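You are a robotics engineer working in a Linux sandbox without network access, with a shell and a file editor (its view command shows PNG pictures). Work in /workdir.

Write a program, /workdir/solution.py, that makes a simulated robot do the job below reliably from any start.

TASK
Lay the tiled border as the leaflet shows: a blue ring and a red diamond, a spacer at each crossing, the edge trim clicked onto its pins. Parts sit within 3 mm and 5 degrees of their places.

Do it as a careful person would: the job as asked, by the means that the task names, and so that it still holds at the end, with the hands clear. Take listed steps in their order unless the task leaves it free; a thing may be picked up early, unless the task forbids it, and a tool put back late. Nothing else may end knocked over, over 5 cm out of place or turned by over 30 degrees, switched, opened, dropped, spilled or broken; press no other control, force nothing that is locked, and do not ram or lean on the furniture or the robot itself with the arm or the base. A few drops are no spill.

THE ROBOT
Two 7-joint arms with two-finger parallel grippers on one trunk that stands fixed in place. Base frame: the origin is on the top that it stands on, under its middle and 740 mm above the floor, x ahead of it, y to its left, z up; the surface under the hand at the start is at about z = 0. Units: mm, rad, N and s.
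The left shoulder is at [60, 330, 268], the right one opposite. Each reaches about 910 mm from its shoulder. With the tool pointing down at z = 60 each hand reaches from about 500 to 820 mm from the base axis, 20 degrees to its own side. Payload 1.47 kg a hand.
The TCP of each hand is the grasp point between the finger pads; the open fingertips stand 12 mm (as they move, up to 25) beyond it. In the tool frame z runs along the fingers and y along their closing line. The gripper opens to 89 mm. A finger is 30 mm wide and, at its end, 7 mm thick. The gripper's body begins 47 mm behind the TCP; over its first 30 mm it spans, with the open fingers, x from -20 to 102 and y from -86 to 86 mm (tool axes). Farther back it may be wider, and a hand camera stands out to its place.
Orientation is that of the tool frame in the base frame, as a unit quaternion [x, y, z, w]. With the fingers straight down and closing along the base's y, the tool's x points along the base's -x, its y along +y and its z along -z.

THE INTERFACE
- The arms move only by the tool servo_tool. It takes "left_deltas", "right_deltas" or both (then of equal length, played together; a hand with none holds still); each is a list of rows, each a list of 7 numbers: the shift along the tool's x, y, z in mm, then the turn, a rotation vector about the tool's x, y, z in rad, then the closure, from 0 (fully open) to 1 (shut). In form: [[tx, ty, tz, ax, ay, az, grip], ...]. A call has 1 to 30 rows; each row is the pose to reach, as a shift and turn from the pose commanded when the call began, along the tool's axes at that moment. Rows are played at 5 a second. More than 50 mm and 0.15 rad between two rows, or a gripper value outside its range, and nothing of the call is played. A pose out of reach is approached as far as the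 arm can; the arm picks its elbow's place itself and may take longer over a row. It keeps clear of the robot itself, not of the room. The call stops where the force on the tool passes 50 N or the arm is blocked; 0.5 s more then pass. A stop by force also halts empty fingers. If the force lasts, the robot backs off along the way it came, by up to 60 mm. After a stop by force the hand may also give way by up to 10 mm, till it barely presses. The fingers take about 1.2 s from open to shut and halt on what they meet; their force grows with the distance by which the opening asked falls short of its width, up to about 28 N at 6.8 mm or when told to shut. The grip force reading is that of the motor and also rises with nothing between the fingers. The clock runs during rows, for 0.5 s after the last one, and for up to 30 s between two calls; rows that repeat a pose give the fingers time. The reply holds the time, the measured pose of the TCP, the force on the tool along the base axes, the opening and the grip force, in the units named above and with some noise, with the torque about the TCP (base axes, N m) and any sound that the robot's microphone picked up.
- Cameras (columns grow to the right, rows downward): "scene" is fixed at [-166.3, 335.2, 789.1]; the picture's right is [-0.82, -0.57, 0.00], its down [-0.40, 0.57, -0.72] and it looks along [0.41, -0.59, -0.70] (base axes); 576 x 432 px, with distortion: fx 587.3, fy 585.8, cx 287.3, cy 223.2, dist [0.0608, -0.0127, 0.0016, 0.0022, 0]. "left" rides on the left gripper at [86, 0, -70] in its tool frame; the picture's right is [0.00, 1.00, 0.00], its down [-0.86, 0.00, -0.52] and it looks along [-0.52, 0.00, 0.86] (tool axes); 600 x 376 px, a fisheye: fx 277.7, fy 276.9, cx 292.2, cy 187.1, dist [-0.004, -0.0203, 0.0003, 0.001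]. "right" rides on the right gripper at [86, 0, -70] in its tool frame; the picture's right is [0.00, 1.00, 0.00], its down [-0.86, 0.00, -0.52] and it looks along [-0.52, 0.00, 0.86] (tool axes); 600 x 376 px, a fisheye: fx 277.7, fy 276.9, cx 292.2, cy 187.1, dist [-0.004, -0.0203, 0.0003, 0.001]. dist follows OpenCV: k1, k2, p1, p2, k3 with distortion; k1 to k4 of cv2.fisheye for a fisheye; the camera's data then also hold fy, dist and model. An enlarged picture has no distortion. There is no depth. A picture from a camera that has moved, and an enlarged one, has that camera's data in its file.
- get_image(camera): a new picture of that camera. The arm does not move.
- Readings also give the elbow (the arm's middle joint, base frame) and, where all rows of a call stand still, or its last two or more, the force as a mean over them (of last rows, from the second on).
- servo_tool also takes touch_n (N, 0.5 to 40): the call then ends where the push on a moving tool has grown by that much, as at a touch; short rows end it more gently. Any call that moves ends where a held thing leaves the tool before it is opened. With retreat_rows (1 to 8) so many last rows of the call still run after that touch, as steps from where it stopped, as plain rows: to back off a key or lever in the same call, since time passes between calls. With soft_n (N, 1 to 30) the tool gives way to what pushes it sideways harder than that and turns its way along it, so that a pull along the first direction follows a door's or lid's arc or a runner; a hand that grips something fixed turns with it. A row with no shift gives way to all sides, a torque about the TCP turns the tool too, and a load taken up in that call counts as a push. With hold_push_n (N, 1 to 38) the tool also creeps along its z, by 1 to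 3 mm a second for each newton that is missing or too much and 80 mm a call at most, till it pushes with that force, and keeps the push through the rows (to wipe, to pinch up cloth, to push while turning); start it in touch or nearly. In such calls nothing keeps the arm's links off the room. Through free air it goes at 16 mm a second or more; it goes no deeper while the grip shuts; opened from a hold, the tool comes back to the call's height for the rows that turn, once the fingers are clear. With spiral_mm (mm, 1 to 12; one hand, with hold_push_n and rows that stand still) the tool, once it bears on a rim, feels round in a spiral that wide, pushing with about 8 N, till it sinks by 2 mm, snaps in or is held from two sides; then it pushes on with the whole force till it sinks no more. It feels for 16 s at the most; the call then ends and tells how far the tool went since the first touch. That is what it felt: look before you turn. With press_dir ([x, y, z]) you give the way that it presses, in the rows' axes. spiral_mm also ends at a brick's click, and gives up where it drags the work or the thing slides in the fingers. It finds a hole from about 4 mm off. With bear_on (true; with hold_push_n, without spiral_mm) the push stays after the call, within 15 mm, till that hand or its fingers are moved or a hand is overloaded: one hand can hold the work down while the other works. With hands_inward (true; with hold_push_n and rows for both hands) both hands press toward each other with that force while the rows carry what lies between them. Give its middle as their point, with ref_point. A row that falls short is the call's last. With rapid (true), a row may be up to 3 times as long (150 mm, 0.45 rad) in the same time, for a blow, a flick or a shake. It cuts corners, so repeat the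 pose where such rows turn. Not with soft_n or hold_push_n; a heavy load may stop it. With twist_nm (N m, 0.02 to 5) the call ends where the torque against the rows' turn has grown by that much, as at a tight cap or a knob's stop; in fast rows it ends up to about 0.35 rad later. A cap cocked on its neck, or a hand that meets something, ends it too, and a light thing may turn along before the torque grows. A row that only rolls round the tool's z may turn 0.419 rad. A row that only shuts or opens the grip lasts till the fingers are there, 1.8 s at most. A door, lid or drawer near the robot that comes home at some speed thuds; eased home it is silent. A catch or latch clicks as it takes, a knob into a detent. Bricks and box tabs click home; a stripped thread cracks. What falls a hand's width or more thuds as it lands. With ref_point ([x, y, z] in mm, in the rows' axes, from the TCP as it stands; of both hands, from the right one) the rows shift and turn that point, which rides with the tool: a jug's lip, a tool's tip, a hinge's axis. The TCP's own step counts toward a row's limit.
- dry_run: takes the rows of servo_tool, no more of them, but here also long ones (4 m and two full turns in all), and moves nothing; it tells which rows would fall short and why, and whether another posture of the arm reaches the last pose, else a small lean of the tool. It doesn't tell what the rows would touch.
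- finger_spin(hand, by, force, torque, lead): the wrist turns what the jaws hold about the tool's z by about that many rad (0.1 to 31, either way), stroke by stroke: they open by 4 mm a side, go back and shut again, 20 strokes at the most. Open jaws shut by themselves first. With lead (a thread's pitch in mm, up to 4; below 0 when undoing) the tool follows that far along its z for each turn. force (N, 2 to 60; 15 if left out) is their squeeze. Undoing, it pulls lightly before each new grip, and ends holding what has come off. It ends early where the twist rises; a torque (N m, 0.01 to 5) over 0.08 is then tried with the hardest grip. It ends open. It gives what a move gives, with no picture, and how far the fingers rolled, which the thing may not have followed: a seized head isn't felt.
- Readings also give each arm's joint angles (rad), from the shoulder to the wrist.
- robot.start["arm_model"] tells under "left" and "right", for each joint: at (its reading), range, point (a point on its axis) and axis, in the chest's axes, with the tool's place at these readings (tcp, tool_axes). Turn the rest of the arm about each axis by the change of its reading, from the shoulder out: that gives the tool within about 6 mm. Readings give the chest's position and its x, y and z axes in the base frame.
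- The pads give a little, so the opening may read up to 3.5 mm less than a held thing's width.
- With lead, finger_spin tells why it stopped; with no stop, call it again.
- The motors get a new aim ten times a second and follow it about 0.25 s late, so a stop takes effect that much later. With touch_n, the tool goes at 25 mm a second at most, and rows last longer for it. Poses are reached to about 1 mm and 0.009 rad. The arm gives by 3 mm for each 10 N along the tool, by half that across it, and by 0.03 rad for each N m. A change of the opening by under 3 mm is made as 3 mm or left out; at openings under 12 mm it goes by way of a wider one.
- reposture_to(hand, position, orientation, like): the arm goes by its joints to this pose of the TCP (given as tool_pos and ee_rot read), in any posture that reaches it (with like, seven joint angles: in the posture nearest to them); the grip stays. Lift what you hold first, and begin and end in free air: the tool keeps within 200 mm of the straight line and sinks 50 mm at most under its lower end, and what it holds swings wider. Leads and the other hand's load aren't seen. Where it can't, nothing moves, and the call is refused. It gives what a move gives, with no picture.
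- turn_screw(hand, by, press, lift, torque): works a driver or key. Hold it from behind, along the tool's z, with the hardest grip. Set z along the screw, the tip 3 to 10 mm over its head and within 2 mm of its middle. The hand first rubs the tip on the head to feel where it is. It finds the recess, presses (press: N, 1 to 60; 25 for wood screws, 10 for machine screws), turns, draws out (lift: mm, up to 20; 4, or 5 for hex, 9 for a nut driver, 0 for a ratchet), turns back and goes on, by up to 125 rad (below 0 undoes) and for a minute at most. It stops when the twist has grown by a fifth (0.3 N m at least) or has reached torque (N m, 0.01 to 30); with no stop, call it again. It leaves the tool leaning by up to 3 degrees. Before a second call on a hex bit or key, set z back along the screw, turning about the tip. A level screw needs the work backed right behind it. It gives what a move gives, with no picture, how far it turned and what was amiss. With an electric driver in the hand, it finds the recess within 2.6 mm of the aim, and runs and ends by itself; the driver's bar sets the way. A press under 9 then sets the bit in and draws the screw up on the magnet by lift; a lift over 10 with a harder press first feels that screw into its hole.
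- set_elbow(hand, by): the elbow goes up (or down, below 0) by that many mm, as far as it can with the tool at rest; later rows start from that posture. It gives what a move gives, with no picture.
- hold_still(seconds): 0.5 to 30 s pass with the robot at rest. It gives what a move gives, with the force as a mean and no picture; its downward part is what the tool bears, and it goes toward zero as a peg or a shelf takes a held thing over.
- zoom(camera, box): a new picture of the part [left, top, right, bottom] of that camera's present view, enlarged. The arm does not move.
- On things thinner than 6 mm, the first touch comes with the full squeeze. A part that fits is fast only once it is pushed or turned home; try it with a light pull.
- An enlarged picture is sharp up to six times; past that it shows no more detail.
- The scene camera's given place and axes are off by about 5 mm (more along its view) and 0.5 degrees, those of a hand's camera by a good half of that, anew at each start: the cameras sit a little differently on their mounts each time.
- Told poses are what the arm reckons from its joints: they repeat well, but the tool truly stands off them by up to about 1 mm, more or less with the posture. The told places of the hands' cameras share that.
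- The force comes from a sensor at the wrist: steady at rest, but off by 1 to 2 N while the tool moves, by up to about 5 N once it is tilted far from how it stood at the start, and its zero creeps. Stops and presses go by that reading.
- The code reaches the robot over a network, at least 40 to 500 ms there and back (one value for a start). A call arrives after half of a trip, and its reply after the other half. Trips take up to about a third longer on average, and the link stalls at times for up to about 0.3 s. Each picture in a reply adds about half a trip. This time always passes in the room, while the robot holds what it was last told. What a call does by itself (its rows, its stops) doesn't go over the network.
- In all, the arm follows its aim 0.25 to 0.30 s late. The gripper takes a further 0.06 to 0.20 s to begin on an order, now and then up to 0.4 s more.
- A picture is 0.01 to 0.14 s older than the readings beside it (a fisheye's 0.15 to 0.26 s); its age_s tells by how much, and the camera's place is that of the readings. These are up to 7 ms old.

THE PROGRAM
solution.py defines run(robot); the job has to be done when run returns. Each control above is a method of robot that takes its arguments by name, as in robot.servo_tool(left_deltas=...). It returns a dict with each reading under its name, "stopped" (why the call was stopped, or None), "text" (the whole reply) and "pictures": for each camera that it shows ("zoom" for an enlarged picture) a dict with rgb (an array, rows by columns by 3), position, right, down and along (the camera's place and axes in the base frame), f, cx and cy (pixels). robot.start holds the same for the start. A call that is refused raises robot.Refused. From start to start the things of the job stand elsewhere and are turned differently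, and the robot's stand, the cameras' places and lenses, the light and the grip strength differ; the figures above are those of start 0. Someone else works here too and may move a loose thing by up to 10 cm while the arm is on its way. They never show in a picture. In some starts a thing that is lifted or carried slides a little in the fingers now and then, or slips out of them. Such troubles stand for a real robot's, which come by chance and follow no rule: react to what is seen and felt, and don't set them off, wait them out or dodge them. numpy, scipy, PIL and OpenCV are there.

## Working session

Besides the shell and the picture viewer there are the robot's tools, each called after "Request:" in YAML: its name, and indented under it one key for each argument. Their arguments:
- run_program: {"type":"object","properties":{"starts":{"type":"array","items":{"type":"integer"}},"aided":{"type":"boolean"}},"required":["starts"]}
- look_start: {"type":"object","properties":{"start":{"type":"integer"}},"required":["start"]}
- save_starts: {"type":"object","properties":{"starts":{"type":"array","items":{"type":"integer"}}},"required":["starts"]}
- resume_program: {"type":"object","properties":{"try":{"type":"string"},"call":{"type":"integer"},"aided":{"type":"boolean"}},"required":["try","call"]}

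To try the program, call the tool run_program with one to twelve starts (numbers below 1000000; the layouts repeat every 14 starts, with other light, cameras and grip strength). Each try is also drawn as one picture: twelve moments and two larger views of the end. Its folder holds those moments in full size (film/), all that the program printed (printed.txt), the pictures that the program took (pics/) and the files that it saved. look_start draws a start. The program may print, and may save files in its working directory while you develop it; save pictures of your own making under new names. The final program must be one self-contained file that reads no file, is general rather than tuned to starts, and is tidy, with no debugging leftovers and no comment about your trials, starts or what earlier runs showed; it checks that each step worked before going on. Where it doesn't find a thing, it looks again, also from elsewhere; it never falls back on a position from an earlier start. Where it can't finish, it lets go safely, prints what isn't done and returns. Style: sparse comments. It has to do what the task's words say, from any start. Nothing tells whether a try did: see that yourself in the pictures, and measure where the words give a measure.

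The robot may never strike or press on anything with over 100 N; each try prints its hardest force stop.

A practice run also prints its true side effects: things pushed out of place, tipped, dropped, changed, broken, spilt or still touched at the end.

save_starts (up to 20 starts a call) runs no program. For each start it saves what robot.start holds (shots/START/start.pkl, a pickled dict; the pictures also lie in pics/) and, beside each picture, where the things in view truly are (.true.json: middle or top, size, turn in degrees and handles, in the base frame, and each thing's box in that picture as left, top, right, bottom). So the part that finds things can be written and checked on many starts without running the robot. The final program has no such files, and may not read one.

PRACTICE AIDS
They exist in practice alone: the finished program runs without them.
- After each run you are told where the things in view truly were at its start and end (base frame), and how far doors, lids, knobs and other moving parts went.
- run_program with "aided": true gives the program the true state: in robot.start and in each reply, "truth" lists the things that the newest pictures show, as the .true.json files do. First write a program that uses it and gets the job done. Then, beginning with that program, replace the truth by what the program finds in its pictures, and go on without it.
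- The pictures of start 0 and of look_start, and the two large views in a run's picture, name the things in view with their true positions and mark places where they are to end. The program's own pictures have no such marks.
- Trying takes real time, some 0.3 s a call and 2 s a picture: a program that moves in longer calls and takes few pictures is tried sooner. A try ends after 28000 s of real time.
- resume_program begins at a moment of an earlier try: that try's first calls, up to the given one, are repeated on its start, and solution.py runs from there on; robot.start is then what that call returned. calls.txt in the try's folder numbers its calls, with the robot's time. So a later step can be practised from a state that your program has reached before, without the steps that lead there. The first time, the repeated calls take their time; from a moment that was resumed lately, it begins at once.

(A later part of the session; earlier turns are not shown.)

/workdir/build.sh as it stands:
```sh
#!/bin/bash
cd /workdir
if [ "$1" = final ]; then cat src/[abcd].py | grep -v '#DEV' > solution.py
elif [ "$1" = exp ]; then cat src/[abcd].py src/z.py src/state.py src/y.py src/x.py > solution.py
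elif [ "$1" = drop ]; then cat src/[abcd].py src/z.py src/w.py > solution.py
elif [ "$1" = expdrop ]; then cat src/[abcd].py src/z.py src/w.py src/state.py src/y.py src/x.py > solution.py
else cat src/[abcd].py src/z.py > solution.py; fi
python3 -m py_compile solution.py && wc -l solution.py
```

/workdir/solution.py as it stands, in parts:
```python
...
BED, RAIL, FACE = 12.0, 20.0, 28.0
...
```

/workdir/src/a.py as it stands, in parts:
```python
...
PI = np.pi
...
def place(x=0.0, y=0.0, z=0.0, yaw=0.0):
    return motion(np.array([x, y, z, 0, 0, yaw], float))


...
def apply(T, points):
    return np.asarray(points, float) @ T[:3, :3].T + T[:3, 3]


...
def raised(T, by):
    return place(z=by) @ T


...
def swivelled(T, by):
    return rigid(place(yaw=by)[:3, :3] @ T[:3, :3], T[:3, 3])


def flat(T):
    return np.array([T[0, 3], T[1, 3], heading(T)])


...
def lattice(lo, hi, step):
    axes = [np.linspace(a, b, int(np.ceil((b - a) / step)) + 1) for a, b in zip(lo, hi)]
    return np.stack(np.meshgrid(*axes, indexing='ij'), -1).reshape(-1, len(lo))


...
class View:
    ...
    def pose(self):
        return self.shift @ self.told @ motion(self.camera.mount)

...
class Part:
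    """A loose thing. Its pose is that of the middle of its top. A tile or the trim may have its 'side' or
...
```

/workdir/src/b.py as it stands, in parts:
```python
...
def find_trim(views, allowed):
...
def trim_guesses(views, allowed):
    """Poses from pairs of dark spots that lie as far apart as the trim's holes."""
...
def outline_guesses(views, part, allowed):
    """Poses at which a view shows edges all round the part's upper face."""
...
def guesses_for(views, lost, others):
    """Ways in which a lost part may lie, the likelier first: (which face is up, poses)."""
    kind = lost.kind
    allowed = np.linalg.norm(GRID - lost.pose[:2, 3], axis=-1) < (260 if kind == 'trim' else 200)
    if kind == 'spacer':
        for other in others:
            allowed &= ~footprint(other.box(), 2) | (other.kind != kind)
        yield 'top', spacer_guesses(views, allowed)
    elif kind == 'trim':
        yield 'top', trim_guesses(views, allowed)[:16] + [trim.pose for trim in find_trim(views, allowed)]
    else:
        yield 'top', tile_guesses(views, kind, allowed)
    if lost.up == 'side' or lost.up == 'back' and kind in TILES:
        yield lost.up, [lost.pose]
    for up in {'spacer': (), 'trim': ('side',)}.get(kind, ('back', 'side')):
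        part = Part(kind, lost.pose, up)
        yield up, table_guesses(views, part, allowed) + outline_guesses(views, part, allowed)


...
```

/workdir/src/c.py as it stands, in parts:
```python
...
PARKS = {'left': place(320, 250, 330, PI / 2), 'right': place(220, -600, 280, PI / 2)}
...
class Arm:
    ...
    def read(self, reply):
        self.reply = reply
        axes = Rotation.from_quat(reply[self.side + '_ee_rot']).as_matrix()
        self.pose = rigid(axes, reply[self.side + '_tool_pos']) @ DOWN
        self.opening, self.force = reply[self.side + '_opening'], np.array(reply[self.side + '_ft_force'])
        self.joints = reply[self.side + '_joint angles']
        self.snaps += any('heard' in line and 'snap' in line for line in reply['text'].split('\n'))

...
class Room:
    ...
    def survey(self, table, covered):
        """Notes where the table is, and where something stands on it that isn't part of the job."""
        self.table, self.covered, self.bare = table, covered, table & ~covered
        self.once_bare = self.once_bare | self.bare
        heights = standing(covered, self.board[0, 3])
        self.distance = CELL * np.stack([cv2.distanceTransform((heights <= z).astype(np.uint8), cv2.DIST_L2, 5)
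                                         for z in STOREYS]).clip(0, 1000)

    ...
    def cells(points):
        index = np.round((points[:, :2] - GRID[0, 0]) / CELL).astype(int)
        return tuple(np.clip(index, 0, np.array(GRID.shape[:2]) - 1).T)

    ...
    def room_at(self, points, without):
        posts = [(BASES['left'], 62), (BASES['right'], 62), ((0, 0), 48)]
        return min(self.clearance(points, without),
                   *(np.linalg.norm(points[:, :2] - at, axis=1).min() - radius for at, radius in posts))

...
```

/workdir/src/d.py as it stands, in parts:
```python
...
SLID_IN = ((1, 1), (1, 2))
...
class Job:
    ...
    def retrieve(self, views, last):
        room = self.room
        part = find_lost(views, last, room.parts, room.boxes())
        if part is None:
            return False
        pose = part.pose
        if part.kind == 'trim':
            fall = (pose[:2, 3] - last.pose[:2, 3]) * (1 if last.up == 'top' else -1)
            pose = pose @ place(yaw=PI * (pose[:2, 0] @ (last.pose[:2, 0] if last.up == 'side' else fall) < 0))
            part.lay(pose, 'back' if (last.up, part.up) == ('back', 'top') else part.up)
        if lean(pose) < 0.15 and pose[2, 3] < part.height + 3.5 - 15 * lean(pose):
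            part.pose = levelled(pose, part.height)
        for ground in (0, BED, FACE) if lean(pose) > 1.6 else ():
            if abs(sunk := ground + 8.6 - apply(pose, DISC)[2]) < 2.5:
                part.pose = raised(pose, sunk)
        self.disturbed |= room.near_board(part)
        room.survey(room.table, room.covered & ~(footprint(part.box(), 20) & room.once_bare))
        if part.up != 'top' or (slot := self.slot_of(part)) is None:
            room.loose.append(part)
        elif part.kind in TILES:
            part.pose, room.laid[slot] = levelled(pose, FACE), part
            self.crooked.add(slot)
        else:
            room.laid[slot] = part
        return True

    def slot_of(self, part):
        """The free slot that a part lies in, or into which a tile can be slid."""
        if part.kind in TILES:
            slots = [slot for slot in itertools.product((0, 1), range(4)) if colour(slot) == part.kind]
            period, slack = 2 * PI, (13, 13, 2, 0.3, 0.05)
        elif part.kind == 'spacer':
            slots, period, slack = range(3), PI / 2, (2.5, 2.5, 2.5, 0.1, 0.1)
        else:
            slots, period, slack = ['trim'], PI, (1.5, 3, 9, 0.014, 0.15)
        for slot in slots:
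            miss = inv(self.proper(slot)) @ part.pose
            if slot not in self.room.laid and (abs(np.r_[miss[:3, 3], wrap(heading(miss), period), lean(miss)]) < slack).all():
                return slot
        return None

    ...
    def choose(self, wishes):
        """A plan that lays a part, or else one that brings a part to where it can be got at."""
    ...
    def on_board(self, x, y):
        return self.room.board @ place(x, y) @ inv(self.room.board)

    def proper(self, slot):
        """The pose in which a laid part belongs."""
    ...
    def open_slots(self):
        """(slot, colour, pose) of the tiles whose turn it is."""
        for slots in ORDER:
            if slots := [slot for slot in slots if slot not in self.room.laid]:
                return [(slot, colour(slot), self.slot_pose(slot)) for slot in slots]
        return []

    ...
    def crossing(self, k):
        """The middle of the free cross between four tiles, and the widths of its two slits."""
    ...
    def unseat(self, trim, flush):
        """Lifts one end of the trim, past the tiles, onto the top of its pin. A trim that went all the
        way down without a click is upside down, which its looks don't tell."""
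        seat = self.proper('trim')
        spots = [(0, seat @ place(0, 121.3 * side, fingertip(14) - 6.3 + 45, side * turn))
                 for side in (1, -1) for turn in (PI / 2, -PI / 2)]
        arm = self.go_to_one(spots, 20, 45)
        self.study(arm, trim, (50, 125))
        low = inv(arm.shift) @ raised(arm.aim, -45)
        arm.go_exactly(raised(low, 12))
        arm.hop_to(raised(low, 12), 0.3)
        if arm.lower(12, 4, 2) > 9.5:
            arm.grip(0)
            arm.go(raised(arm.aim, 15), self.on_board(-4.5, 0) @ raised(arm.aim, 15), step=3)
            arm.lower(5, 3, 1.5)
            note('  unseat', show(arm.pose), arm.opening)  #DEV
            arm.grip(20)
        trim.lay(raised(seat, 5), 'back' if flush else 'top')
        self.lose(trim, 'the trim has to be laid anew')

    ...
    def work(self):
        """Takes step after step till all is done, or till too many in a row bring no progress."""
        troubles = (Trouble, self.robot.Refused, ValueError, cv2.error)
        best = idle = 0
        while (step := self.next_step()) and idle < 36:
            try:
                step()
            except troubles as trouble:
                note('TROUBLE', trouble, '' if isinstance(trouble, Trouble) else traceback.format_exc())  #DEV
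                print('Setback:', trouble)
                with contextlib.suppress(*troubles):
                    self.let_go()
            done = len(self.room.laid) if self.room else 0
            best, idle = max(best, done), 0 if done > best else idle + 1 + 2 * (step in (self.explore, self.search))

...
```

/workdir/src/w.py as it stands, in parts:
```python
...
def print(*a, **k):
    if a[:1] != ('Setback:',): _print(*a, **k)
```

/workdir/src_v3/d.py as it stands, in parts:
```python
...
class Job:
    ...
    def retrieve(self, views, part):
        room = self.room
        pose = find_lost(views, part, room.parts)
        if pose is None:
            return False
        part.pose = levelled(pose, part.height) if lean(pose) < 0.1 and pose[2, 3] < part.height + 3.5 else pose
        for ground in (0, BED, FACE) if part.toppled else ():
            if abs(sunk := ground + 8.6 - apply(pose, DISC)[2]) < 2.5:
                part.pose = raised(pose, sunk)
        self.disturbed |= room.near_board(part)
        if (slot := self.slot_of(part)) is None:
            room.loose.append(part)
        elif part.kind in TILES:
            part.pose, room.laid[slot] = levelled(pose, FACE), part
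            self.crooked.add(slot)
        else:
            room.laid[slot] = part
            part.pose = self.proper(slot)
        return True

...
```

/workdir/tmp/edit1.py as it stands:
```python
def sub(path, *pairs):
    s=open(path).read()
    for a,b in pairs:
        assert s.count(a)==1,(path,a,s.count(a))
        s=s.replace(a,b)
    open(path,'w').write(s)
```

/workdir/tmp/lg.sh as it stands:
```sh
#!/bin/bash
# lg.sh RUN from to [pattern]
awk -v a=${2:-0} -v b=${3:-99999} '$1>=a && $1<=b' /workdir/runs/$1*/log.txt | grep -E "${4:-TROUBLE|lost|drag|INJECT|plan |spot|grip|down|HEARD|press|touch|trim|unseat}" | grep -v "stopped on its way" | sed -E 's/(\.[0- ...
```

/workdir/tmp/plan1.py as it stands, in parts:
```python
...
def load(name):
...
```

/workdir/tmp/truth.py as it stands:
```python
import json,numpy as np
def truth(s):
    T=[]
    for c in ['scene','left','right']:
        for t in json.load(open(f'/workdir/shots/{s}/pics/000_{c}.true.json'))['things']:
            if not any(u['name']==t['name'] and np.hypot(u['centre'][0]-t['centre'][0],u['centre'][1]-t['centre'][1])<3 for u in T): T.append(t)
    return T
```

```bash
cd /workdir && cat > tmp/plansim.py <<'EOF'
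# offline planning over all layouts, with perturbations and a displaced part
exec(open('/workdir/tmp/dev.py').read())
import time, random
def note(*a): pass
def keep(*a): pass
ROOMS=pickle.load(open('/workdir/tmp/rooms.pkl','rb'))
class Dragged(Exception): pass
def make(name,rng,move):
    st=ROOMS[name]
    class Rb:
        start=st['start']
        class Refused(Exception): pass
        def servo_tool(s,**k): return s.start
        def dry_run(s,**k): return {'text':'every row is in reach'}
    job=Job(Rb()); b=flat(st['board'])+rng.normal(0,1,3)*(1.5,1.5,0.003)
    job.room=room=Room(place(b[0],b[1],0,b[2])); room.survey(st['table'],st['covered'])
    room.loose=[Part(k,place(*rng.normal(0,1.5,2))@p,u) for k,p,u in st['loose']]
    def use(arm):
        for o in job.arms:
            if o is not arm: o.aim=o.pose=PARKS[o.side]; o.parked=True
    job.use=use; use(None)
    def drag(part): raise Dragged(part)
    job.drag=drag
    moved=None
    if move:
        part=rng.choice([p for p in room.loose if p.kind==move]); was=part.pose
        for _ in range(300):
            a=rng.uniform(0,2*PI); r=rng.uniform(30,100)
            part.pose=swivelled(place(r*np.cos(a),r*np.sin(a))@was,rng.normal(0,0.3))
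            pts=apply(part.pose,lattice(part.lo,(*part.hi[:2],part.lo[2]),9))+(0,0,1)
            if room.table[room.cells(pts)].all() and room.room_at(pts,part)>5: moved=(part.kind,np.round(flat(part.pose),1)); break
        else: part.pose=was
    return job,moved
def simulate(job):
    room=job.room; asides=[]
    for n in range(40):
        if job.open_slots(): wishes=[(slot, kind, job.on_board(-9.5 * (slot in SLID_IN), 0) @ goal, 0.5 * (slot[1] in (1, 2))) for slot, kind, goal in job.open_slots()]
        elif any(k not in room.laid for k in range(3)): wishes=[(k, 'spacer', job.crossing(k)[0] @ place(yaw=turn * PI / 2), 0.0) for k in range(3) if k not in room.laid for turn in range(4)]
        elif 'trim' not in room.laid: wishes=[('trim','trim',raised(job.proper('trim'),6.4),0.0)]
        else: return 'ok',asides
        try: plan=job.choose(wishes)
        except Trouble as t: return f'FAIL {t} '+' '.join(f'{p.kind}{np.round(flat(p.pose),1)}' for p in room.loose if any(p.kind==w[1] for w in wishes)),asides
        plan.arm.parked=False; plan.arm.aim=plan.arm.pose=raised(plan.goal@plan.grip,60)
        if plan.slot is None:
            asides.append(f'{plan.arm.side[0]}:{plan.part.kind}({plan.part.pose[0,3]:.0f},{plan.part.pose[1,3]:.0f})>({plan.goal[0,3]:.0f},{plan.goal[1,3]:.0f})'); plan.part.pose=plan.goal
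        else:
            room.loose.remove(plan.part); plan.part.pose=job.proper(plan.slot); room.laid[plan.slot]=plan.part
    return 'LOOP',asides
if __name__=='__main__' and len(sys.argv)>1:
    seeds=range(int(sys.argv[1]),int(sys.argv[2]))
    for seed in seeds:
        for i,name in enumerate(list(ROOMS)[:14]):
            rng=np.random.default_rng(seed*100+i); t=time.time()
            job,moved=make(name,rng,(None,'trim','spacer','red','blue')[seed%5])
            res,asides=simulate(job)
            print(seed,i,'L%d'%(int(name[-2:])%14),moved,res,' '.join(asides),f'{time.time()-t:.0f}s',flush=True)
EOF
export OMP_NUM_THREADS=1 OPENBLAS_NUM_THREADS=1; (timeout 550 python3 tmp/plansim.py 0 3 > tmp/ps_a.txt 2>&1 &) ; timeout 550 python3 tmp/plansim.py 3 6 > tmp/ps_b.txt 2>&1; sleep 5; cat tmp/ps_a.txt tmp/ps_b.txt | sed -E 's/array//; s/ +/ /g' | cut -c1-200
```

```text
0 0 L6 None ok r:blue(101,-457)>(150,-501) r:trim(162,-285)>(180,-176) 1s
0 1 L7 None ok r:blue(170,-449)>(180,-501) 1s
0 2 L8 None ok r:red(496,-12)>(450,30) r:red(458,-470)>(450,-530) 2s
0 3 L9 None ok r:blue(190,-447)>(180,-501) r:trim(157,-278)>(180,-206) 1s
0 4 L10 None ok r:blue(189,-445)>(240,-442) r:trim(154,-267)>(150,-206) 1s
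0 5 L11 None ok r:blue(192,-426)>(240,-442) 1s
0 6 L12 None ok r:spacer(93,-231)>(150,-147) r:trim(155,-315)>(180,-206) 2s
0 7 L13 None ok r:trim(180,-267)>(240,-265) 2s
0 8 L0 None ok r:blue(198,-416)>(210,-471) r:red(407,-423)>(360,-442) 2s
0 9 L1 None ok 2s
0 10 L2 None ok 2s
0 11 L3 None ok r:red(381,-454)>(360,-501) 2s
0 12 L4 None ok r:red(578,-60)>(450,-58) r:red(445,-464)>(390,-471) 2s
0 13 L5 None ok r:blue(174,-416)>(180,-471) 2s
1 0 L6 ('trim', ([ 143.5, -306.7, 0. ])) ok r:blue(102,-457)>(150,-501) r:trim(143,-307)>(180,-176) 2s
1 1 L7 ('trim', ([ 212.3, -176.9, -0.3])) ok r:blue(170,-450)>(180,-501) 2s
1 2 L8 ('trim', ([ 208.9, -313.7, 0.1])) ok r:red(498,-13)>(450,30) r:red(462,-469)>(420,-501) r:trim(209,-314)>(240,-383) 2s
1 3 L9 ('trim', ([ 133.4, -242.7, 0.2])) ok r:blue(190,-448)>(240,-442) r:trim(133,-243)>(150,-176) 2s
1 4 L10 ('trim', ([ 141.6, -225.8, 0.1])) ok r:blue(184,-439)>(240,-442) 2s
1 5 L11 ('trim', ([ 125.8, -170.9, 0.1])) ok r:blue(189,-428)>(240,-442) 2s
1 6 L12 ('trim', ([ 199.4, -343.4, -0. ])) ok r:spacer(90,-230)>(150,-176) r:trim(199,-343)>(180,-471) 2s
1 7 L13 ('trim', ([ 165.5, -202.1, -0.2])) ok 1s
1 8 L0 ('trim', ([ 151.3, -252.9, 0.2])) ok r:blue(194,-417)>(240,-442) r:red(406,-418)>(360,-442) r:trim(151,-253)>(180,-206) 2s
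1 9 L1 ('trim', ([ 159.1, -227.5, 0.2])) ok 2s
1 10 L2 ('trim', ([ 137.9, -124.1, 0. ])) ok 1s
1 11 L3 ('trim', ([ 180.2, -143. , -0. ])) ok r:red(382,-454)>(360,-501) 2s
1 12 L4 ('trim', ([ 145.1, -308.9, 0.2])) ok r:red(578,-63)>(450,-58) r:red(443,-461)>(390,-471) r:trim(145,-309)>(210,-265) 2s
1 13 L5 ('trim', ([ 178.9, -192.9, 0.1])) ok r:blue(177,-417)>(180,-471) 1s
2 0 L6 ('spacer', ([ 145.7, -162.2, 0. ])) ok r:blue(103,-458)>(150,-501) r:trim(161,-279)>(180,-176) 1s
2 1 L7 ('spacer', ([160.9, -59.1, 0.4])) ok r:blue(171,-449)>(180,-501) 1s
2 2 L8 ('spacer', ([ 194.9, -105.5, -0.1])) ok r:red(499,-13)>(450,30) r:red(458,-473)>(450,-530) 2s
2 3 L9 ('spacer', ([171.7, -96.5, 0.1])) ok r:blue(190,-447)>(240,-442) r:trim(156,-279)>(180,-206) 2s
2 4 L10 ('spacer', ([139. , 25.5, -0.3])) ok r:blue(188,-440)>(240,-442) r:trim(158,-265)>(150,-206) 2s
2 5 L11 ('spacer', ([144.2, 19.7, 0.2])) ok r:blue(193,-427)>(210,-442) 2s
2 6 L12 ('spacer', ([ 134.4, -170.2, 0.5])) ok r:spacer(90,-228)>(150,-147) r:trim(159,-314)>(180,-176) 1s
2 7 L13 ('spacer', ([169. , 19.1, -0.3])) ok 1s
2 8 L0 ('spacer', ([193.7, 6.5, -0.3])) ok r:blue(194,-413)>(240,-442) r:red(408,-420)>(360,-442) 2s
2 9 L1 ('spacer', ([178.7, 14.3, 0.3])) ok 2s
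2 10 L2 ('spacer', ([240.8, 125.5, -0.1])) ok 1s
2 11 L3 ('spacer', ([170.8, 100.5, -0.2])) ok r:red(380,-454)>(360,-501) 2s
2 12 L4 ('spacer', ([225.6, -45.3, 0.6])) ok r:red(578,-59)>(450,-58) r:red(443,-457)>(390,-471) r:trim(178,-252)>(210,-206) 2s
2 13 L5 ('spacer', ([71.5, 50.1, -0.1])) ok r:blue(177,-418)>(180,-471) 1s
3 0 L6 ('red', ([ 340.3, -547.2, -0.9])) ok r:blue(102,-457)>(150,-501) r:trim(163,-283)>(180,-176) 1s
3 1 L7 ('red', ([326.7, -58.3, 3. ])) ok r:blue(168,-450)>(180,-501) 1s
3 2 L8 ('red', ([421.4, 44.6, -0.9])) ok r:red(461,-471)>(420,-501) 1s
3 3 L9 ('red', ([348.7, 44.9, -1.8])) ok r:blue(192,-448)>(240,-471) r:trim(155,-281)>(180,-206) 1s
3 4 L10 ('red', ([ 278.5, -490.6, -0. ])) ok r:blue(185,-439)>(240,-442) r:trim(157,-265)>(150,-206) 1s
3 5 L11 ('red', ([286.1, -61.9, -3. ])) ok r:blue(190,-426)>(240,-412) 1s
3 6 L12 ('red', ([ 358.8, -540.7, 1.6])) ok r:spacer(92,-231)>(150,-147) r:trim(159,-315)>(180,-176) 2s
3 7 L13 ('red', ([263. , -49.1, -2.7])) ok 2s
3 8 L0 ('red', ([364.6, 29.6, -2.4])) ok r:blue(198,-416)>(210,-471) 2s
3 9 L1 ('red', ([ 384.4, -433.4, 1.2])) ok r:red(384,-433)>(360,-471) 2s
3 10 L2 ('red', ([294.8, 108.9, -1.9])) ok 2s
3 11 L3 ('red', ([212.1, -9.4, -3.1])) ok r:red(380,-454)>(360,-501) 2s
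3 12 L4 ('red', ([570.9, 18.7, -1. ])) ok r:red(571,19)>(450,30) r:red(446,-456)>(420,-501) 2s
3 13 L5 ('red', ([226.5, 1.5, 2.8])) ok r:blue(176,-419)>(180,-471) 2s
4 0 L6 ('blue', ([ 306.7, -166.8, 0.2])) ok r:blue(103,-459)>(150,-501) r:trim(162,-284)>(180,-176) 2s
4 1 L7 ('blue', ([375.7, -19.3, 1.9])) ok r:blue(169,-447)>(180,-501) 2s
4 2 L8 ('blue', ([ 222.8, -513.1, 3.1])) ok r:red(497,-10)>(450,30) r:red(458,-473)>(450,-530) 2s
4 3 L9 ('blue', ([216.5, 5.3, 1.9])) ok r:blue(189,-446)>(240,-442) r:blue(216,5)>(240,60) r:trim(157,-281)>(180,-206) 2s
4 4 L10 ('blue', ([407.2, -49.9, 0. ])) ok r:blue(186,-441)>(240,-442) r:trim(153,-267)>(150,-206) 2s
4 5 L11 ('blue', ([ 289.7, -538. , -1.8])) ok r:blue(193,-424)>(240,-442) 2s
4 6 L12 ('blue', ([ 136.6, -567.1, 2.3])) ok r:spacer(90,-227)>(150,-176) r:trim(158,-316)>(180,-176) 2s
4 7 L13 ('blue', ([ 238.4, -441.3, -2.8])) ok r:trim(176,-264)>(180,-206) 2s
4 8 L0 ('blue', ([ 291.7, -529.6, -0.8])) ok r:blue(199,-412)>(240,-442) 2s
4 9 L1 ('blue', ([404.3, -8.2, -0. ])) ok 2s
4 10 L2 ('blue', ([297.4, 72.5, 2.4])) ok 2s
4 11 L3 ('blue', ([ 238.1, -528.2, -3.1])) ok r:red(380,-453)>(330,-442) 2s
4 12 L4 ('blue', ([ 398.2, -532.1, -1.1])) ok r:red(578,-57)>(450,-58) r:red(443,-461)>(390,-471) 2s
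4 13 L5 ('blue', ([ 133.3, -475.7, 3. ])) ok r:blue(133,-476)>(180,-501) 1s
5 0 L6 None ok r:blue(103,-459)>(150,-501) r:trim(163,-284)>(180,-176) 2s
5 1 L7 None ok r:blue(170,-447)>(180,-501) 1s
5 2 L8 None ok r:red(498,-13)>(450,30) r:red(459,-472)>(450,-530) 2s
5 3 L9 None ok r:blue(191,-448)>(180,-501) r:trim(156,-281)>(180,-206) 2s
5 4 L10 None ok r:blue(187,-441)>(240,-442) r:trim(157,-266)>(150,-206) 2s
5 5 L11 None ok r:blue(186,-425)>(210,-471) 2s
5 6 L12 None ok r:blue(394,-141)>(390,-147) r:spacer(90,-231)>(150,-176) r:trim(159,-318)>(180,-471) 2s
5 7 L13 None ok 1s
5 8 L0 None ok r:blue(196,-416)>(240,-442) r:red(407,-423)>(360,-442) 2s
5 9 L1 None ok 2s
5 10 L2 None ok 1s
5 11 L3 None ok r:red(380,-455)>(360,-501) 2s
5 12 L4 None ok r:red(577,-60)>(450,-58) r:red(443,-463)>(390,-471) r:trim(177,-253)>(210,-206) 2s
5 13 L5 None ok r:blue(176,-419)>(180,-471) 1s
```

```bash
cd /workdir && export OMP_NUM_THREADS=1 OPENBLAS_NUM_THREADS=1; (timeout 560 python3 tmp/plansim.py 6 28 > tmp/ps_a.txt 2>&1 &) ; timeout 560 python3 tmp/plansim.py 30 52 > tmp/ps_b.txt 2>&1; sleep 5; cat tmp/ps_a.txt tmp/ps_b.txt | wc -l; cat tmp/ps_a.txt tmp/ps_b.txt | grep -v ' ok' | sed -E 's/array//; s/ +/ /g' | cut -c1-250
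```

```text
615
31 6 L12 ('trim', ([ 207.6, -324.9, 0. ])) FAIL a part is out of reach trim[ 207.6 -324.9 0. ] r:blue(392,-141)>(390,-147) r:spacer(90,-230)>(150,-176) 2s
31 13 L5 ('trim', ([ 197.9, -231.2, 0. ])) FAIL a part is out of reach trim[ 197.9 -231.2 0. ] r:blue(178,-421)>(180,-471) 2s
36 6 L12 ('trim', ([ 202.3, -328.5, 0. ])) FAIL a part is out of reach trim[ 202.3 -328.5 0. ] r:spacer(89,-228)>(150,-176) 2s
```

```bash
cd /workdir && tmp/lg.sh 041_start67 780 1010 | head -90; cat tmp/pics.py
```

```text
791 plan right trim [180.0 -382.8 14.0 y-166.3 l0.0] pick [182.0 -391.2 31.8 y-76.3 l20.1] -> None [210.0 -441.9 14.0 y-166.3 l0.0]
795 spot trim [181.1 -384.2 14.0 y-165.5 l0.0] 0.8 moved 1.8
799 grip 16.0 27.9
807 plan right trim [210.0 -441.9 14.0 y-166.3 l0.0] pick [215.9 -466.2 33.6 y-76.3 l0.0] -> None [243.5 -419.4 29.4 y162.1 l62.2]
810 spot trim [210.0 -440.2 14.0 y-165.7 l0.0] 0.7 moved 1.7
814 grip 16.0 28.2
827 lost trim top 16 None 0.6
827 lost trim side 40 [244.0 -421.4 30.3 y-22.3 l7.8] 0.7
829 plan right trim [244.0 -421.4 30.3 y-22.3 l7.8] pick [242.4 -423.6 49.8 y-112.3 l7.8] -> None [295.6 -42.5 29.4 y-161.7 l62.2]
832 spot trim [244.1 -421.8 29.9 y-22.3 l7.6] 0.7 moved 0.4
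836 grip 14.5 28.3
856 lost trim top 1 None 0.6
856 lost trim side 42 [299.2 -43.4 29.2 y23.3 l7.9] 0.9
858 plan right trim [299.2 -43.4 29.2 y23.3 l7.9] pick [298.3 -40.9 48.7 y113.3 l7.9] -> None [243.5 -419.4 29.4 y162.1 l62.2]
862 spot trim [298.7 -43.3 29.4 y23.2 l8.5] 1.0 moved 0.5
866 grip 16.0 27.4
880 lost trim top 16 None 0.6
880 lost trim side 40 [244.8 -422.6 29.9 y-22.5 l7.7] 0.7
882 plan right trim [244.8 -422.6 29.9 y-22.5 l7.7] pick [234.0 -447.8 46.1 y-112.5 l7.7] -> None [295.6 -42.5 29.4 y-161.7 l62.2]
886 spot trim [244.8 -423.0 30.0 y-22.6 l7.1] 0.6 moved 0.4
890 grip 14.5 27.8
904 lost trim top 1 None 0.6
904 lost trim side 42 [297.6 -43.0 29.1 y23.0 l8.0] 0.9
906 plan right trim [297.6 -43.0 29.1 y23.0 l8.0] pick [296.8 -40.4 48.6 y-66.9 l8.0] -> None [295.6 -42.5 29.4 y-161.7 l62.2]
909 spot trim [297.8 -42.9 29.5 y22.8 l7.7] 0.9 moved 0.3
913 grip 16.0 27.9
927 lost trim top 16 [297.3 -42.7 30.9 y-156.6 l7.9] 0.9
929 plan right trim [297.3 -42.7 30.9 y23.4 l7.9] pick [286.5 -17.4 46.9 y113.4 l7.9] -> None [330.0 0.9 16.0 y46.3 l0.0]
932 spot trim [297.5 -42.7 31.1 y23.1 l7.8] 0.9 moved 0.3
936 grip 14.1 28.2
952 plan right trim [330.0 0.9 16.0 y46.3 l0.0] pick [330.0 0.9 35.6 y-43.6 l0.0] -> trim [246.6 -231.1 34.4 y0.2 l0.0]
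956 spot trim [329.3 1.1 15.9 y46.9 l0.0] 0.9 moved 0.7
960 grip 14.1 28.4
971 lost trim top 17 None 0.6
971 lost trim side 42 [199.5 -235.9 12.6 y6.3 l1.6] 0.7
980 plan right trim [199.5 -235.9 14.0 y-173.6 l0.0] pick [194.0 -186.2 33.6 y-83.6 l0.0] -> None [243.5 -419.4 29.4 y162.1 l62.2]
984 spot trim [200.0 -235.4 13.7 y-173.8 l0.0] 0.7 moved 0.8
988 grip 16.0 28.0
1004 lost trim top 12 None 0.6
1004 lost trim side 42 [228.8 -411.5 29.3 y-24.9 l8.2] 0.8
1006 plan right trim [228.8 -411.5 29.3 y155.1 l8.2] pick [217.7 -436.7 45.3 y-114.9 l8.2] -> None [243.5 -419.4 29.4 y162.1 l62.2]
# pics.py RUN k k ... [RUN k ...] : raw pictures of the given calls -> tmp/g1.png
import sys
args=sys.argv[1:]; sys.argv=sys.argv[:1]
exec(open('/workdir/tmp/replay.py').read())
ims=[]
for a in args:
    if 'start' in a: rec=Replay(a).rec; continue
    k=int(a)
    while not (isinstance(rec[k-1][2],dict) and rec[k-1][2]['pictures']): k-=1
    im=np.clip(cv2.imdecode(list(rec[k-1][2]['pictures'].values())[0]['rgb'],1)[:,:,::-1]*1.2,0,255).astype(np.uint8).copy(); cv2.putText(im,str(k),(5,20),0,.7,(255,255,255),2); ims.append(im)
montage(ims,3 if len(ims)!=4 else 2)
```

```bash
cd /workdir && python3 tmp/pics.py 041_start67 824 827 832 880 886 927 && grep -E "^ ?(8[1-3][0-9]) " runs/041_start67/log.txt | cut -c1-160
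```

```text
810   spot trim [210.02 -440.20 14.03 y-165.78 l0.0] 0.77 moved 1.7
814   grip 16.0 28.2
827   lost trim top 16 None 0.6
827   lost trim side 40 [244.04 -421.49 30.33 y-22.38 l7.8] 0.78
829 plan right trim [244.04 -421.49 30.33 y-22.38 l7.8] pick [242.44 -423.64 49.83 y-112.38 l7.8] -> None [295.69 -42.59 29.43 y-161.70 l62.2]
832   spot trim [244.13 -421.86 29.99 y-22.35 l7.6] 0.72 moved 0.4
836   grip 14.5 28.3
```

View /workdir/tmp/g1.png

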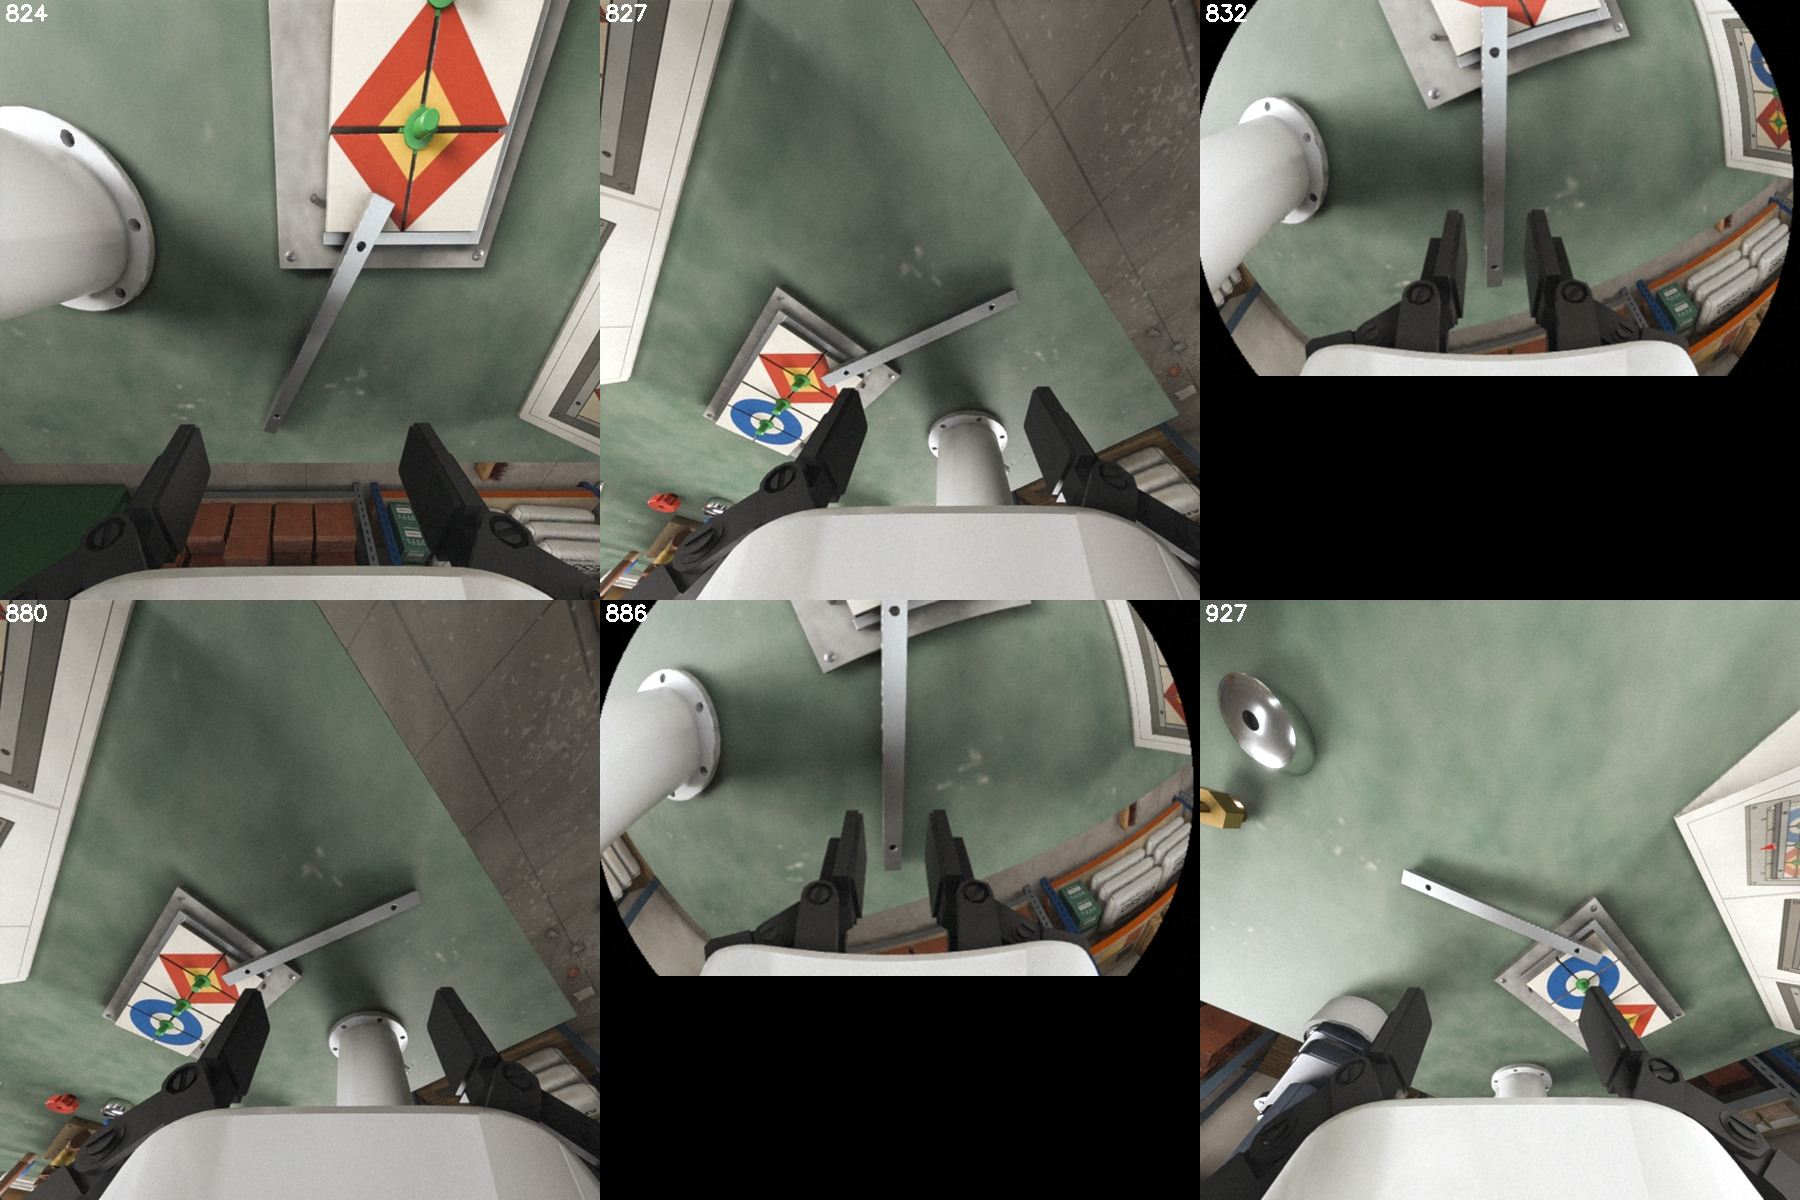

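```bash
cd /workdir && cat tmp/mkcases.py; cat tmp/cases.py; cat tmp/edit1.py; ls tmp/cases* | head -5; ls tmp/cases | wc -l
```

```text
# collects every find_lost call of the given runs -> tmp/cases/RUN_K.pkl
import sys
args=sys.argv[1:]; sys.argv=sys.argv[:1]
exec(open('/workdir/tmp/replay.py').read())
os.makedirs('/workdir/tmp/cases',exist_ok=True)
for name in args:
    src=open(glob.glob(f'/workdir/runs/{name}*/solution.py')[0]).read().split('# ---- development harness')[0]
    exec(src,globals())
    _fl=find_lost
    def find_lost(views,lost,others,*a):
        r=_fl(views,lost,others,*a)
        V=[dict(pic=dict(v.lens,rgb=cv2.imencode('.png',v.rgb)[1]),hand=v.hand,opening=v.opening,cam=dict(v.camera.__dict__),shift=v.shift) for v in views]
        P=lambda p:(p.kind,p.pose,getattr(p,'up','top'))
        pickle.dump(dict(views=V,lost=P(lost),others=[P(p) for p in others],board=JOB.room.board,found=None if r is None else r if isinstance(r,np.ndarray) else r.pose),open(f'/workdir/tmp/cases/{name}_{RB.k:04d}.pkl','wb'))
        return r
    replay(name,10**9,10**9,own=False); print(name,RB.k,len(RB.rec))
# cases.py [-v] [-p] pattern... : find_lost of the present source on saved cases
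import sys,time
args=sys.argv[1:]; sys.argv=sys.argv[:1]
exec(open('/workdir/tmp/replay.py').read())
class RB: k=0
verbose='-v' in args; show_pics='-p' in args; args=[a for a in args if a[0]!='-']
QUIET=0 if verbose else 1
def load(f):
    c=pickle.load(open(f,'rb')); views=[]
    for v in c['views']:
        cam=Camera(); cam.__dict__.update(v['cam'])
        view=View(dict(v['pic'],rgb=cv2.imdecode(v['pic']['rgb'],1)),v['hand'],v['opening'],cam); view.shift=v['shift']; views.append(view)
    return views,Part(*c['lost']),[Part(*p) for p in c['others']],c
def crop(view,part,centre,size=300):
    im=draw(view,[(part.edges(view,True),part.pose)] if part else [],3)
    half=(140 if (part and part.kind=='trim') else 45)
    uv=view.project(centre+ring(half,0,8))*3; lo=np.clip(uv.min(0),0,1700).astype(int); hi=np.maximum(uv.max(0).astype(int),lo+50)
    im=im[lo[1]:hi[1],lo[0]:hi[0]]
    if not im.size: return np.zeros((size,size,3),np.uint8)
    return cv2.resize(im,None,fx=size/max(im.shape),fy=size/max(im.shape),interpolation=cv2.INTER_AREA)
if args:
    ims=[]
    for f in sorted({f for a in args for f in glob.glob(f'/workdir/tmp/cases/*{a}*')}):
        views,lost,others,c=load(f); t=time.time()
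        part=find_lost(views,lost,others,[(c['board'],np.array(lo,float),np.array(hi,float)) for lo,hi in BOARD_BOXES]+[p.box() for p in others]); old=c['found']
        same=part is not None and old is not None and np.linalg.norm(part.pose[:3,3]-old[:3,3])<2
        if not same or verbose: print(f[-16:-4],lost.kind,'old',None if old is None else show(old),'new',part and (part.up,show(part.pose)),f'{time.time()-t:.1f}s')
        if show_pics:
            for v in views:
                im=crop(v,part,(part or lost).middle); cv2.putText(im,f[-11:-4],(3,12),0,.45,(255,255,255),1); ims.append(im)
    if ims: montage(ims,6)
def sub(path, *pairs):
    s=open(path).read()
    for a,b in pairs:
        assert s.count(a)==1,(path,a,s.count(a))
        s=s.replace(a,b)
    open(path,'w').write(s)
tmp/cases.py

tmp/cases:
019_start33_0176.pkl
019_start33_0222.pkl
200
```

```bash
cd /workdir && cp -r src src_v5 && export OMP_NUM_THREADS=1 OPENBLAS_NUM_THREADS=1; (timeout 570 python3 tmp/mkcases.py 041_start67 > tmp/mk_a.txt 2>&1 &) ; timeout 570 python3 tmp/mkcases.py 041_start62 041_start63 041_start64 > tmp/mk_b.txt 2>&1; cat tmp/mk_a.txt tmp/mk_b.txt; ls tmp/cases | grep -c 041_
```

```text
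041_start67 1438 1441
43
```

```bash
cd /workdir && ls tmp/cases | grep 041_ | cut -c1-11 | uniq -c; python3 - <<'EOF'
exec(open('/workdir/tmp/edit1.py').read())
sub('src/b.py',("""        yield 'top', trim_guesses(views, allowed)[:16] + [trim.pose for trim in find_trim(views, allowed)]
""","""        outlines = outline_guesses(views, Part(kind, lost.pose), allowed)
        yield 'top', trim_guesses(views, allowed)[:16] + [trim.pose for trim in find_trim(views, allowed)] + outlines
"""))
import pickle,glob
names=[f.split('/')[-1][:-4] for f in sorted(glob.glob('tmp/cases/*.pkl')) if pickle.load(open(f,'rb'))['lost'][0]=='trim']
print(len(names)); open('tmp/trimcases.txt','w').write('\n'.join(names))
EOF
export OMP_NUM_THREADS=1 OPENBLAS_NUM_THREADS=1
(timeout 560 python3 -u tmp/cases.py $(awk 'NR%2==0' tmp/trimcases.txt) > tmp/c_a.txt 2>&1 &); timeout 560 python3 -u tmp/cases.py $(awk 'NR%2==1' tmp/trimcases.txt) > tmp/c_b.txt 2>&1; sleep 15; cat tmp/c_a.txt tmp/c_b.txt | sort | sed -E 's/(\.[0-9])[0-9]/\1/g' | cut -c1-200
```

```text
     10 041_start62
     33 041_start67
59
start42_0544 trim old None new ('side', '[135.1 -115.3 13.4 y-1.8 l1.2]') 14.8s
start42_0873 trim old None new ('side', '[135.1 -115.3 13.2 y-1.8 l1.1]') 15.3s
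start42_0919 trim old None new ('side', '[135.0 -115.8 13.9 y-1.7 l0.2]') 14.9s
start42_0965 trim old None new ('side', '[135.0 -115.5 13.6 y-1.7 l0.2]') 15.7s
start42_1009 trim old None new ('side', '[135.0 -115.6 13.5 y-1.7 l0.1]') 15.5s
start42_1056 trim old None new ('side', '[134.7 -115.4 13.5 y-1.9 l1.2]') 15.0s
start43_0784 trim old None new ('side', '[227.1 -231.7 25.8 y0.1 l1.0]') 18.1s
start43_0813 trim old None new ('side', '[227.0 -232.0 25.6 y0.0 l0.8]') 12.6s
start43_0845 trim old None new ('side', '[227.2 -230.9 26.0 y0.2 l0.8]') 14.6s
start43_0876 trim old [237.2 -231.8 26.2 y0.0 l53.6] new ('side', '[227.2 -232.5 26.0 y0.1 l0.4]') 14.8s
start43_0907 trim old None new ('side', '[227.1 -232.5 26.0 y-0.0 l0.7]') 15.5s
start47_0692 trim old [242.9 -230.3 15.8 y1.4 l0.2] new ('side', '[228.2 -231.8 26.0 y-0.9 l1.1]') 18.7s
start47_0752 trim old None new ('side', '[228.3 -230.5 26.1 y-0.8 l0.6]') 15.9s
start47_0784 trim old None new ('side', '[228.6 -232.3 26.4 y-1.1 l0.7]') 15.6s
start47_0815 trim old None new ('side', '[228.3 -230.5 26.2 y-0.7 l0.8]') 15.6s
start47_0845 trim old None new ('side', '[228.5 -232.1 26.4 y-1.1 l0.7]') 15.5s
start47_0876 trim old [239.7 -204.9 57.9 y-0.6 l2.6] new ('side', '[228.4 -230.4 26.5 y-0.7 l0.8]') 15.3s
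```

```bash
cd /workdir && export OMP_NUM_THREADS=1 OPENBLAS_NUM_THREADS=1; L=$(grep start67 tmp/trimcases.txt); (python3 -u tmp/cases.py -v $(echo "$L" | awk 'NR%2==0') > tmp/c_a.txt 2>&1 &); python3 -u tmp/cases.py -v $(echo "$L" | awk 'NR%2==1') > tmp/c_b.txt 2>&1; sleep 15;  cat tmp/c_a.txt tmp/c_b.txt | grep start67 | sort | sed -E 's/(\.[0-9])[0-9]/\1/g; s/old.*new//' | cut -c1-200; tmp/lg.sh 041_start67 1004 1441 "TROUBLE|lost trim|grip|drag|unseat|press None|touch|INJECT|HEARD" | awk '{$1=$1};1' | head -70
```

```text
start67_0677 trim  ('side', '[212.6 -229.5 22.8 y13.5 l5.3]') 18.0s
start67_0707 trim  ('side', '[180.0 -238.0 15.0 y11.0 l0.5]') 16.5s
start67_0739 trim  ('side', '[161.4 -196.7 14.0 y10.5 l1.4]') 16.4s
start67_0767 trim  ('side', '[210.0 -359.8 20.7 y-9.2 l4.2]') 20.7s
start67_0827 trim  ('top', '[244.9 -421.7 31.0 y-22.1 l7.8]') 11.5s
start67_0856 trim  ('side', '[299.2 -43.4 29.2 y23.3 l7.9]') 19.8s
start67_0880 trim  ('top', '[245.7 -422.9 30.4 y-22.4 l7.7]') 11.4s
start67_0904 trim  ('side', '[297.6 -43.0 29.1 y23.0 l8.0]') 19.8s
start67_0927 trim  ('top', '[297.3 -42.7 30.9 y-156.6 l7.9]') 10.2s
start67_0971 trim  ('side', '[199.5 -235.9 12.6 y6.3 l1.6]') 21.0s
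start67_1004 trim  ('side', '[228.8 -411.5 29.3 y-24.9 l8.2]') 20.3s
start67_1028 trim  ('top', '[244.8 -420.8 31.1 y-21.8 l7.9]') 10.6s
start67_1120 trim  ('top', '[245.5 -230.7 33.3 y-179.1 l1.9]') 11.2s
start67_1143 trim  ('side', '[298.5 -45.7 34.2 y24.2 l3.2]') 22.1s
start67_1165 trim  ('side', '[325.8 -33.1 33.2 y-3.2 l7.5]') 22.5s
start67_1182 trim  ('side', '[314.9 -34.5 28.3 y-2.3 l7.9]') 20.6s
start67_1205 trim  ('top', '[323.1 -38.1 32.2 y-179.6 l8.1]') 12.5s
start67_1297 trim  ('top', '[332.4 -29.2 15.4 y-127.9 l0.3]') 10.5s
start67_1370 trim  ('top', '[246.8 -231.5 27.4 y0.2 l0.2]') 11.5s
start67_1406 trim  ('top', '[247.1 -229.5 26.8 y-179.8 l0.5]') 11.0s
start67_1438 trim  ('top', '[246.5 -229.6 27.4 y-179.3 l1.0]') 12.1s
1004 lost trim top 12 None 0.6
1004 lost trim side 42 [228.8 -411.5 29.3 y-24.9 l8.2] 0.8
1015 grip 16.0 27.6
1028 lost trim top 17 [244.8 -420.8 31.1 y-21.8 l7.9] 0.8
1038 grip 14.1 28.1
1062 grip 14.1 27.9
1079 touch 0.6
1083 press None [248.1 -231.4 52.3 y-89.8 l0.5] [-5.1 -2.6 46.7]
1086 TROUBLE the trim does not click
1091 touch 0.7
1095 press None [247.7 -231.3 52.5 y-90.0 l0.6] [-5.8 -1.2 39.8]
1107 unseat [242.7 -111.1 57.7 y-89.3 l0.1] 14.1
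1108 TROUBLE the trim has to be laid anew
1120 lost trim top 16 [245.5 -230.7 33.3 y-179.1 l1.9] 0.8
1129 grip 14.1 28.1
1143 lost trim top 12 None 0.6
1143 lost trim side 1 None 0.6
1143 lost trim side 42 [298.5 -45.7 34.2 y24.2 l3.2] 0.8
1152 grip 16.0 28.0
1156 TROUBLE a part slipped from the fingers
1165 lost trim top 2 None 0.6
1165 lost trim side 1 None 0.6
1165 lost trim side 42 [325.8 -33.1 33.2 y-3.2 l7.5] 0.8
1174 grip 0.0 21.7
1174 TROUBLE the grip missed
1182 lost trim top 4 None 0.6
1182 lost trim side 1 None 0.6
1182 lost trim side 42 [314.9 -34.5 28.3 y-2.3 l7.9] 0.9
1191 grip 16.0 27.5
1205 lost trim top 17 [323.1 -38.1 32.2 y-179.6 l8.1] 0.8
1214 grip 14.1 27.7
1287 grip 14.1 28.0
1297 lost trim top 16 [332.4 -29.2 15.4 y-127.9 l0.3] 0.9
1314 grip 14.1 27.5
1330 touch 0.4
1334 press None [248.2 -230.4 52.3 y-89.8 l0.7] [-3.1 -5. 46.8]
1337 TROUBLE the trim does not click
1342 touch 0.5
1346 press None [249.2 -231.0 52.3 y-90.0 l0.1] [-5.1 -1. 46.2]
1357 unseat [243.1 -110.0 56.8 y-89.9 l0.5] 14.1
1358 TROUBLE the trim has to be laid anew
1370 lost trim top 16 [246.8 -231.5 27.4 y0.2 l0.2] 0.8
1370 TROUBLE a part is out of reach
1392 drag trim [246.8 -231.5 27.4 y-179.7 l0.2] [-24. 0. 0.]
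1394 TROUBLE a part had to be drawn clear
1406 lost trim top 16 [247.1 -229.5 26.8 y-179.8 l0.5] 0.7
1406 TROUBLE a part is out of reach
1428 drag trim [247.1 -229.5 26.8 y-179.8 l0.5] [-24. 0. 0.]
1430 TROUBLE a part had to be drawn clear
1438 lost trim top 16 [246.5 -229.6 27.4 y-179.3 l1.0] 0.7
```

```bash
cd /workdir && python3 - <<'EOF'
exec(open('/workdir/tmp/edit1.py').read())
sub('src/d.py',
("""        if part.up != 'top' or (slot := self.slot_of(part)) is None:
""","""        if (slot := self.slot_of(part)) is None:
"""),
("""        \"\"\"The free slot that a part lies in, or into which a tile can be slid.\"\"\"
""","""        \"\"\"The free slot that a part lies in, or into which a tile can be slid.\"\"\"
        if part.up != 'top' and not (part.kind == 'trim' and part.up == 'back' and part.pose[2, 3] < FACE + 2):
            return None
"""),
("self.on_board(-4.5, 0) @ raised(arm.aim, 15)","self.on_board(-6, 0) @ raised(arm.aim, 15)"),
("""        troubles = (Trouble, self.robot.Refused, ValueError, cv2.error)
""",""),
("            except troubles as trouble:","            except Exception as trouble:"),
("with contextlib.suppress(*troubles):","with contextlib.suppress(Trouble, self.robot.Refused):"),
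)
EOF
./build.sh final; awk 'length>120 {print FILENAME": "FNR": "$0}' src/[abcd].py | grep -v '#DEV'; python3 -m pyflakes solution.py 2>&1 | head; python3 -m pycodestyle --max-line-length=120 solution.py 2>&1 | head -30
```

```text
1924 solution.py
src/a.py: 155:         self.layers = [(r + g + b) / 3, b - r, r - g, g - np.maximum(r, b), 40 * np.log((g + 6) ** 2 / (r + 6) / (b + 6))]
src/c.py: 147:             self.read(self.robot.reposture_to(hand=self.side, position=tool[:3, 3].tolist(), like=list(map(float, like)),
src/c.py: 214:             yield 8 * (not turn) + 5 * abs(pitch), place(0, 0, -14, turn) @ pitched(pitch) @ place(z=fingertip(50)), turn > 0
src/c.py: 242:     points = np.vstack([apply(grip, hand_points(part.width)), *(SPACER if part.toppled else [corners(part.lo, part.hi)])])
src/c.py: 303:         return sorted((spot for spot in spots if apart(spot, self.board) < 450), key=lambda spot: apart(spot, self.board))
src/c.py: 396:         """Plans that roll the trim onto its next face. One end rests on a tile, which leaves room for the lower finger."""
src/c.py: 404:             if slot in self.laid and (ease := arm.ease(goal @ grip)) > 10 and self.room_for(arm, [goal @ grip], 24, trim) > 6:
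src/d.py: 49:         options = [(cost + 1.5 * arm.parked + max(0, 25 - ease) / 5 + abs(arm.unfold(pose) - arm.unfold(arm.aim))[3] / 4,
src/d.py: 130:                 if not self.retrieve(views, Part(kind, room.board)) and not self.lost and (spots := room.newly_covered()):
src/d.py: 191:             if slot not in self.room.laid and (abs(np.r_[miss[:3, 3], wrap(heading(miss), period), lean(miss)]) < slack).all():
src/d.py: 318:                 for plan in itertools.islice(self.room.side_plans(arm, part, grip, fits, suits), 2 if part.ready else 4):
src/d.py: 499:             off_rails = self.on_board(-gap * (row == 0), inward * (1.6 if (row, column + inward) in self.room.laid else gap))
src/d.py: 655:         guesses = [seat @ motion(np.array([0, 0, z, tilt, 0, 0])) for z, tilt in ((1.5, 0), (4, 0.04), (4, -0.04), (8, 0))]
python3.13: No module named pyflakes
python3.13: No module named pycodestyle
```

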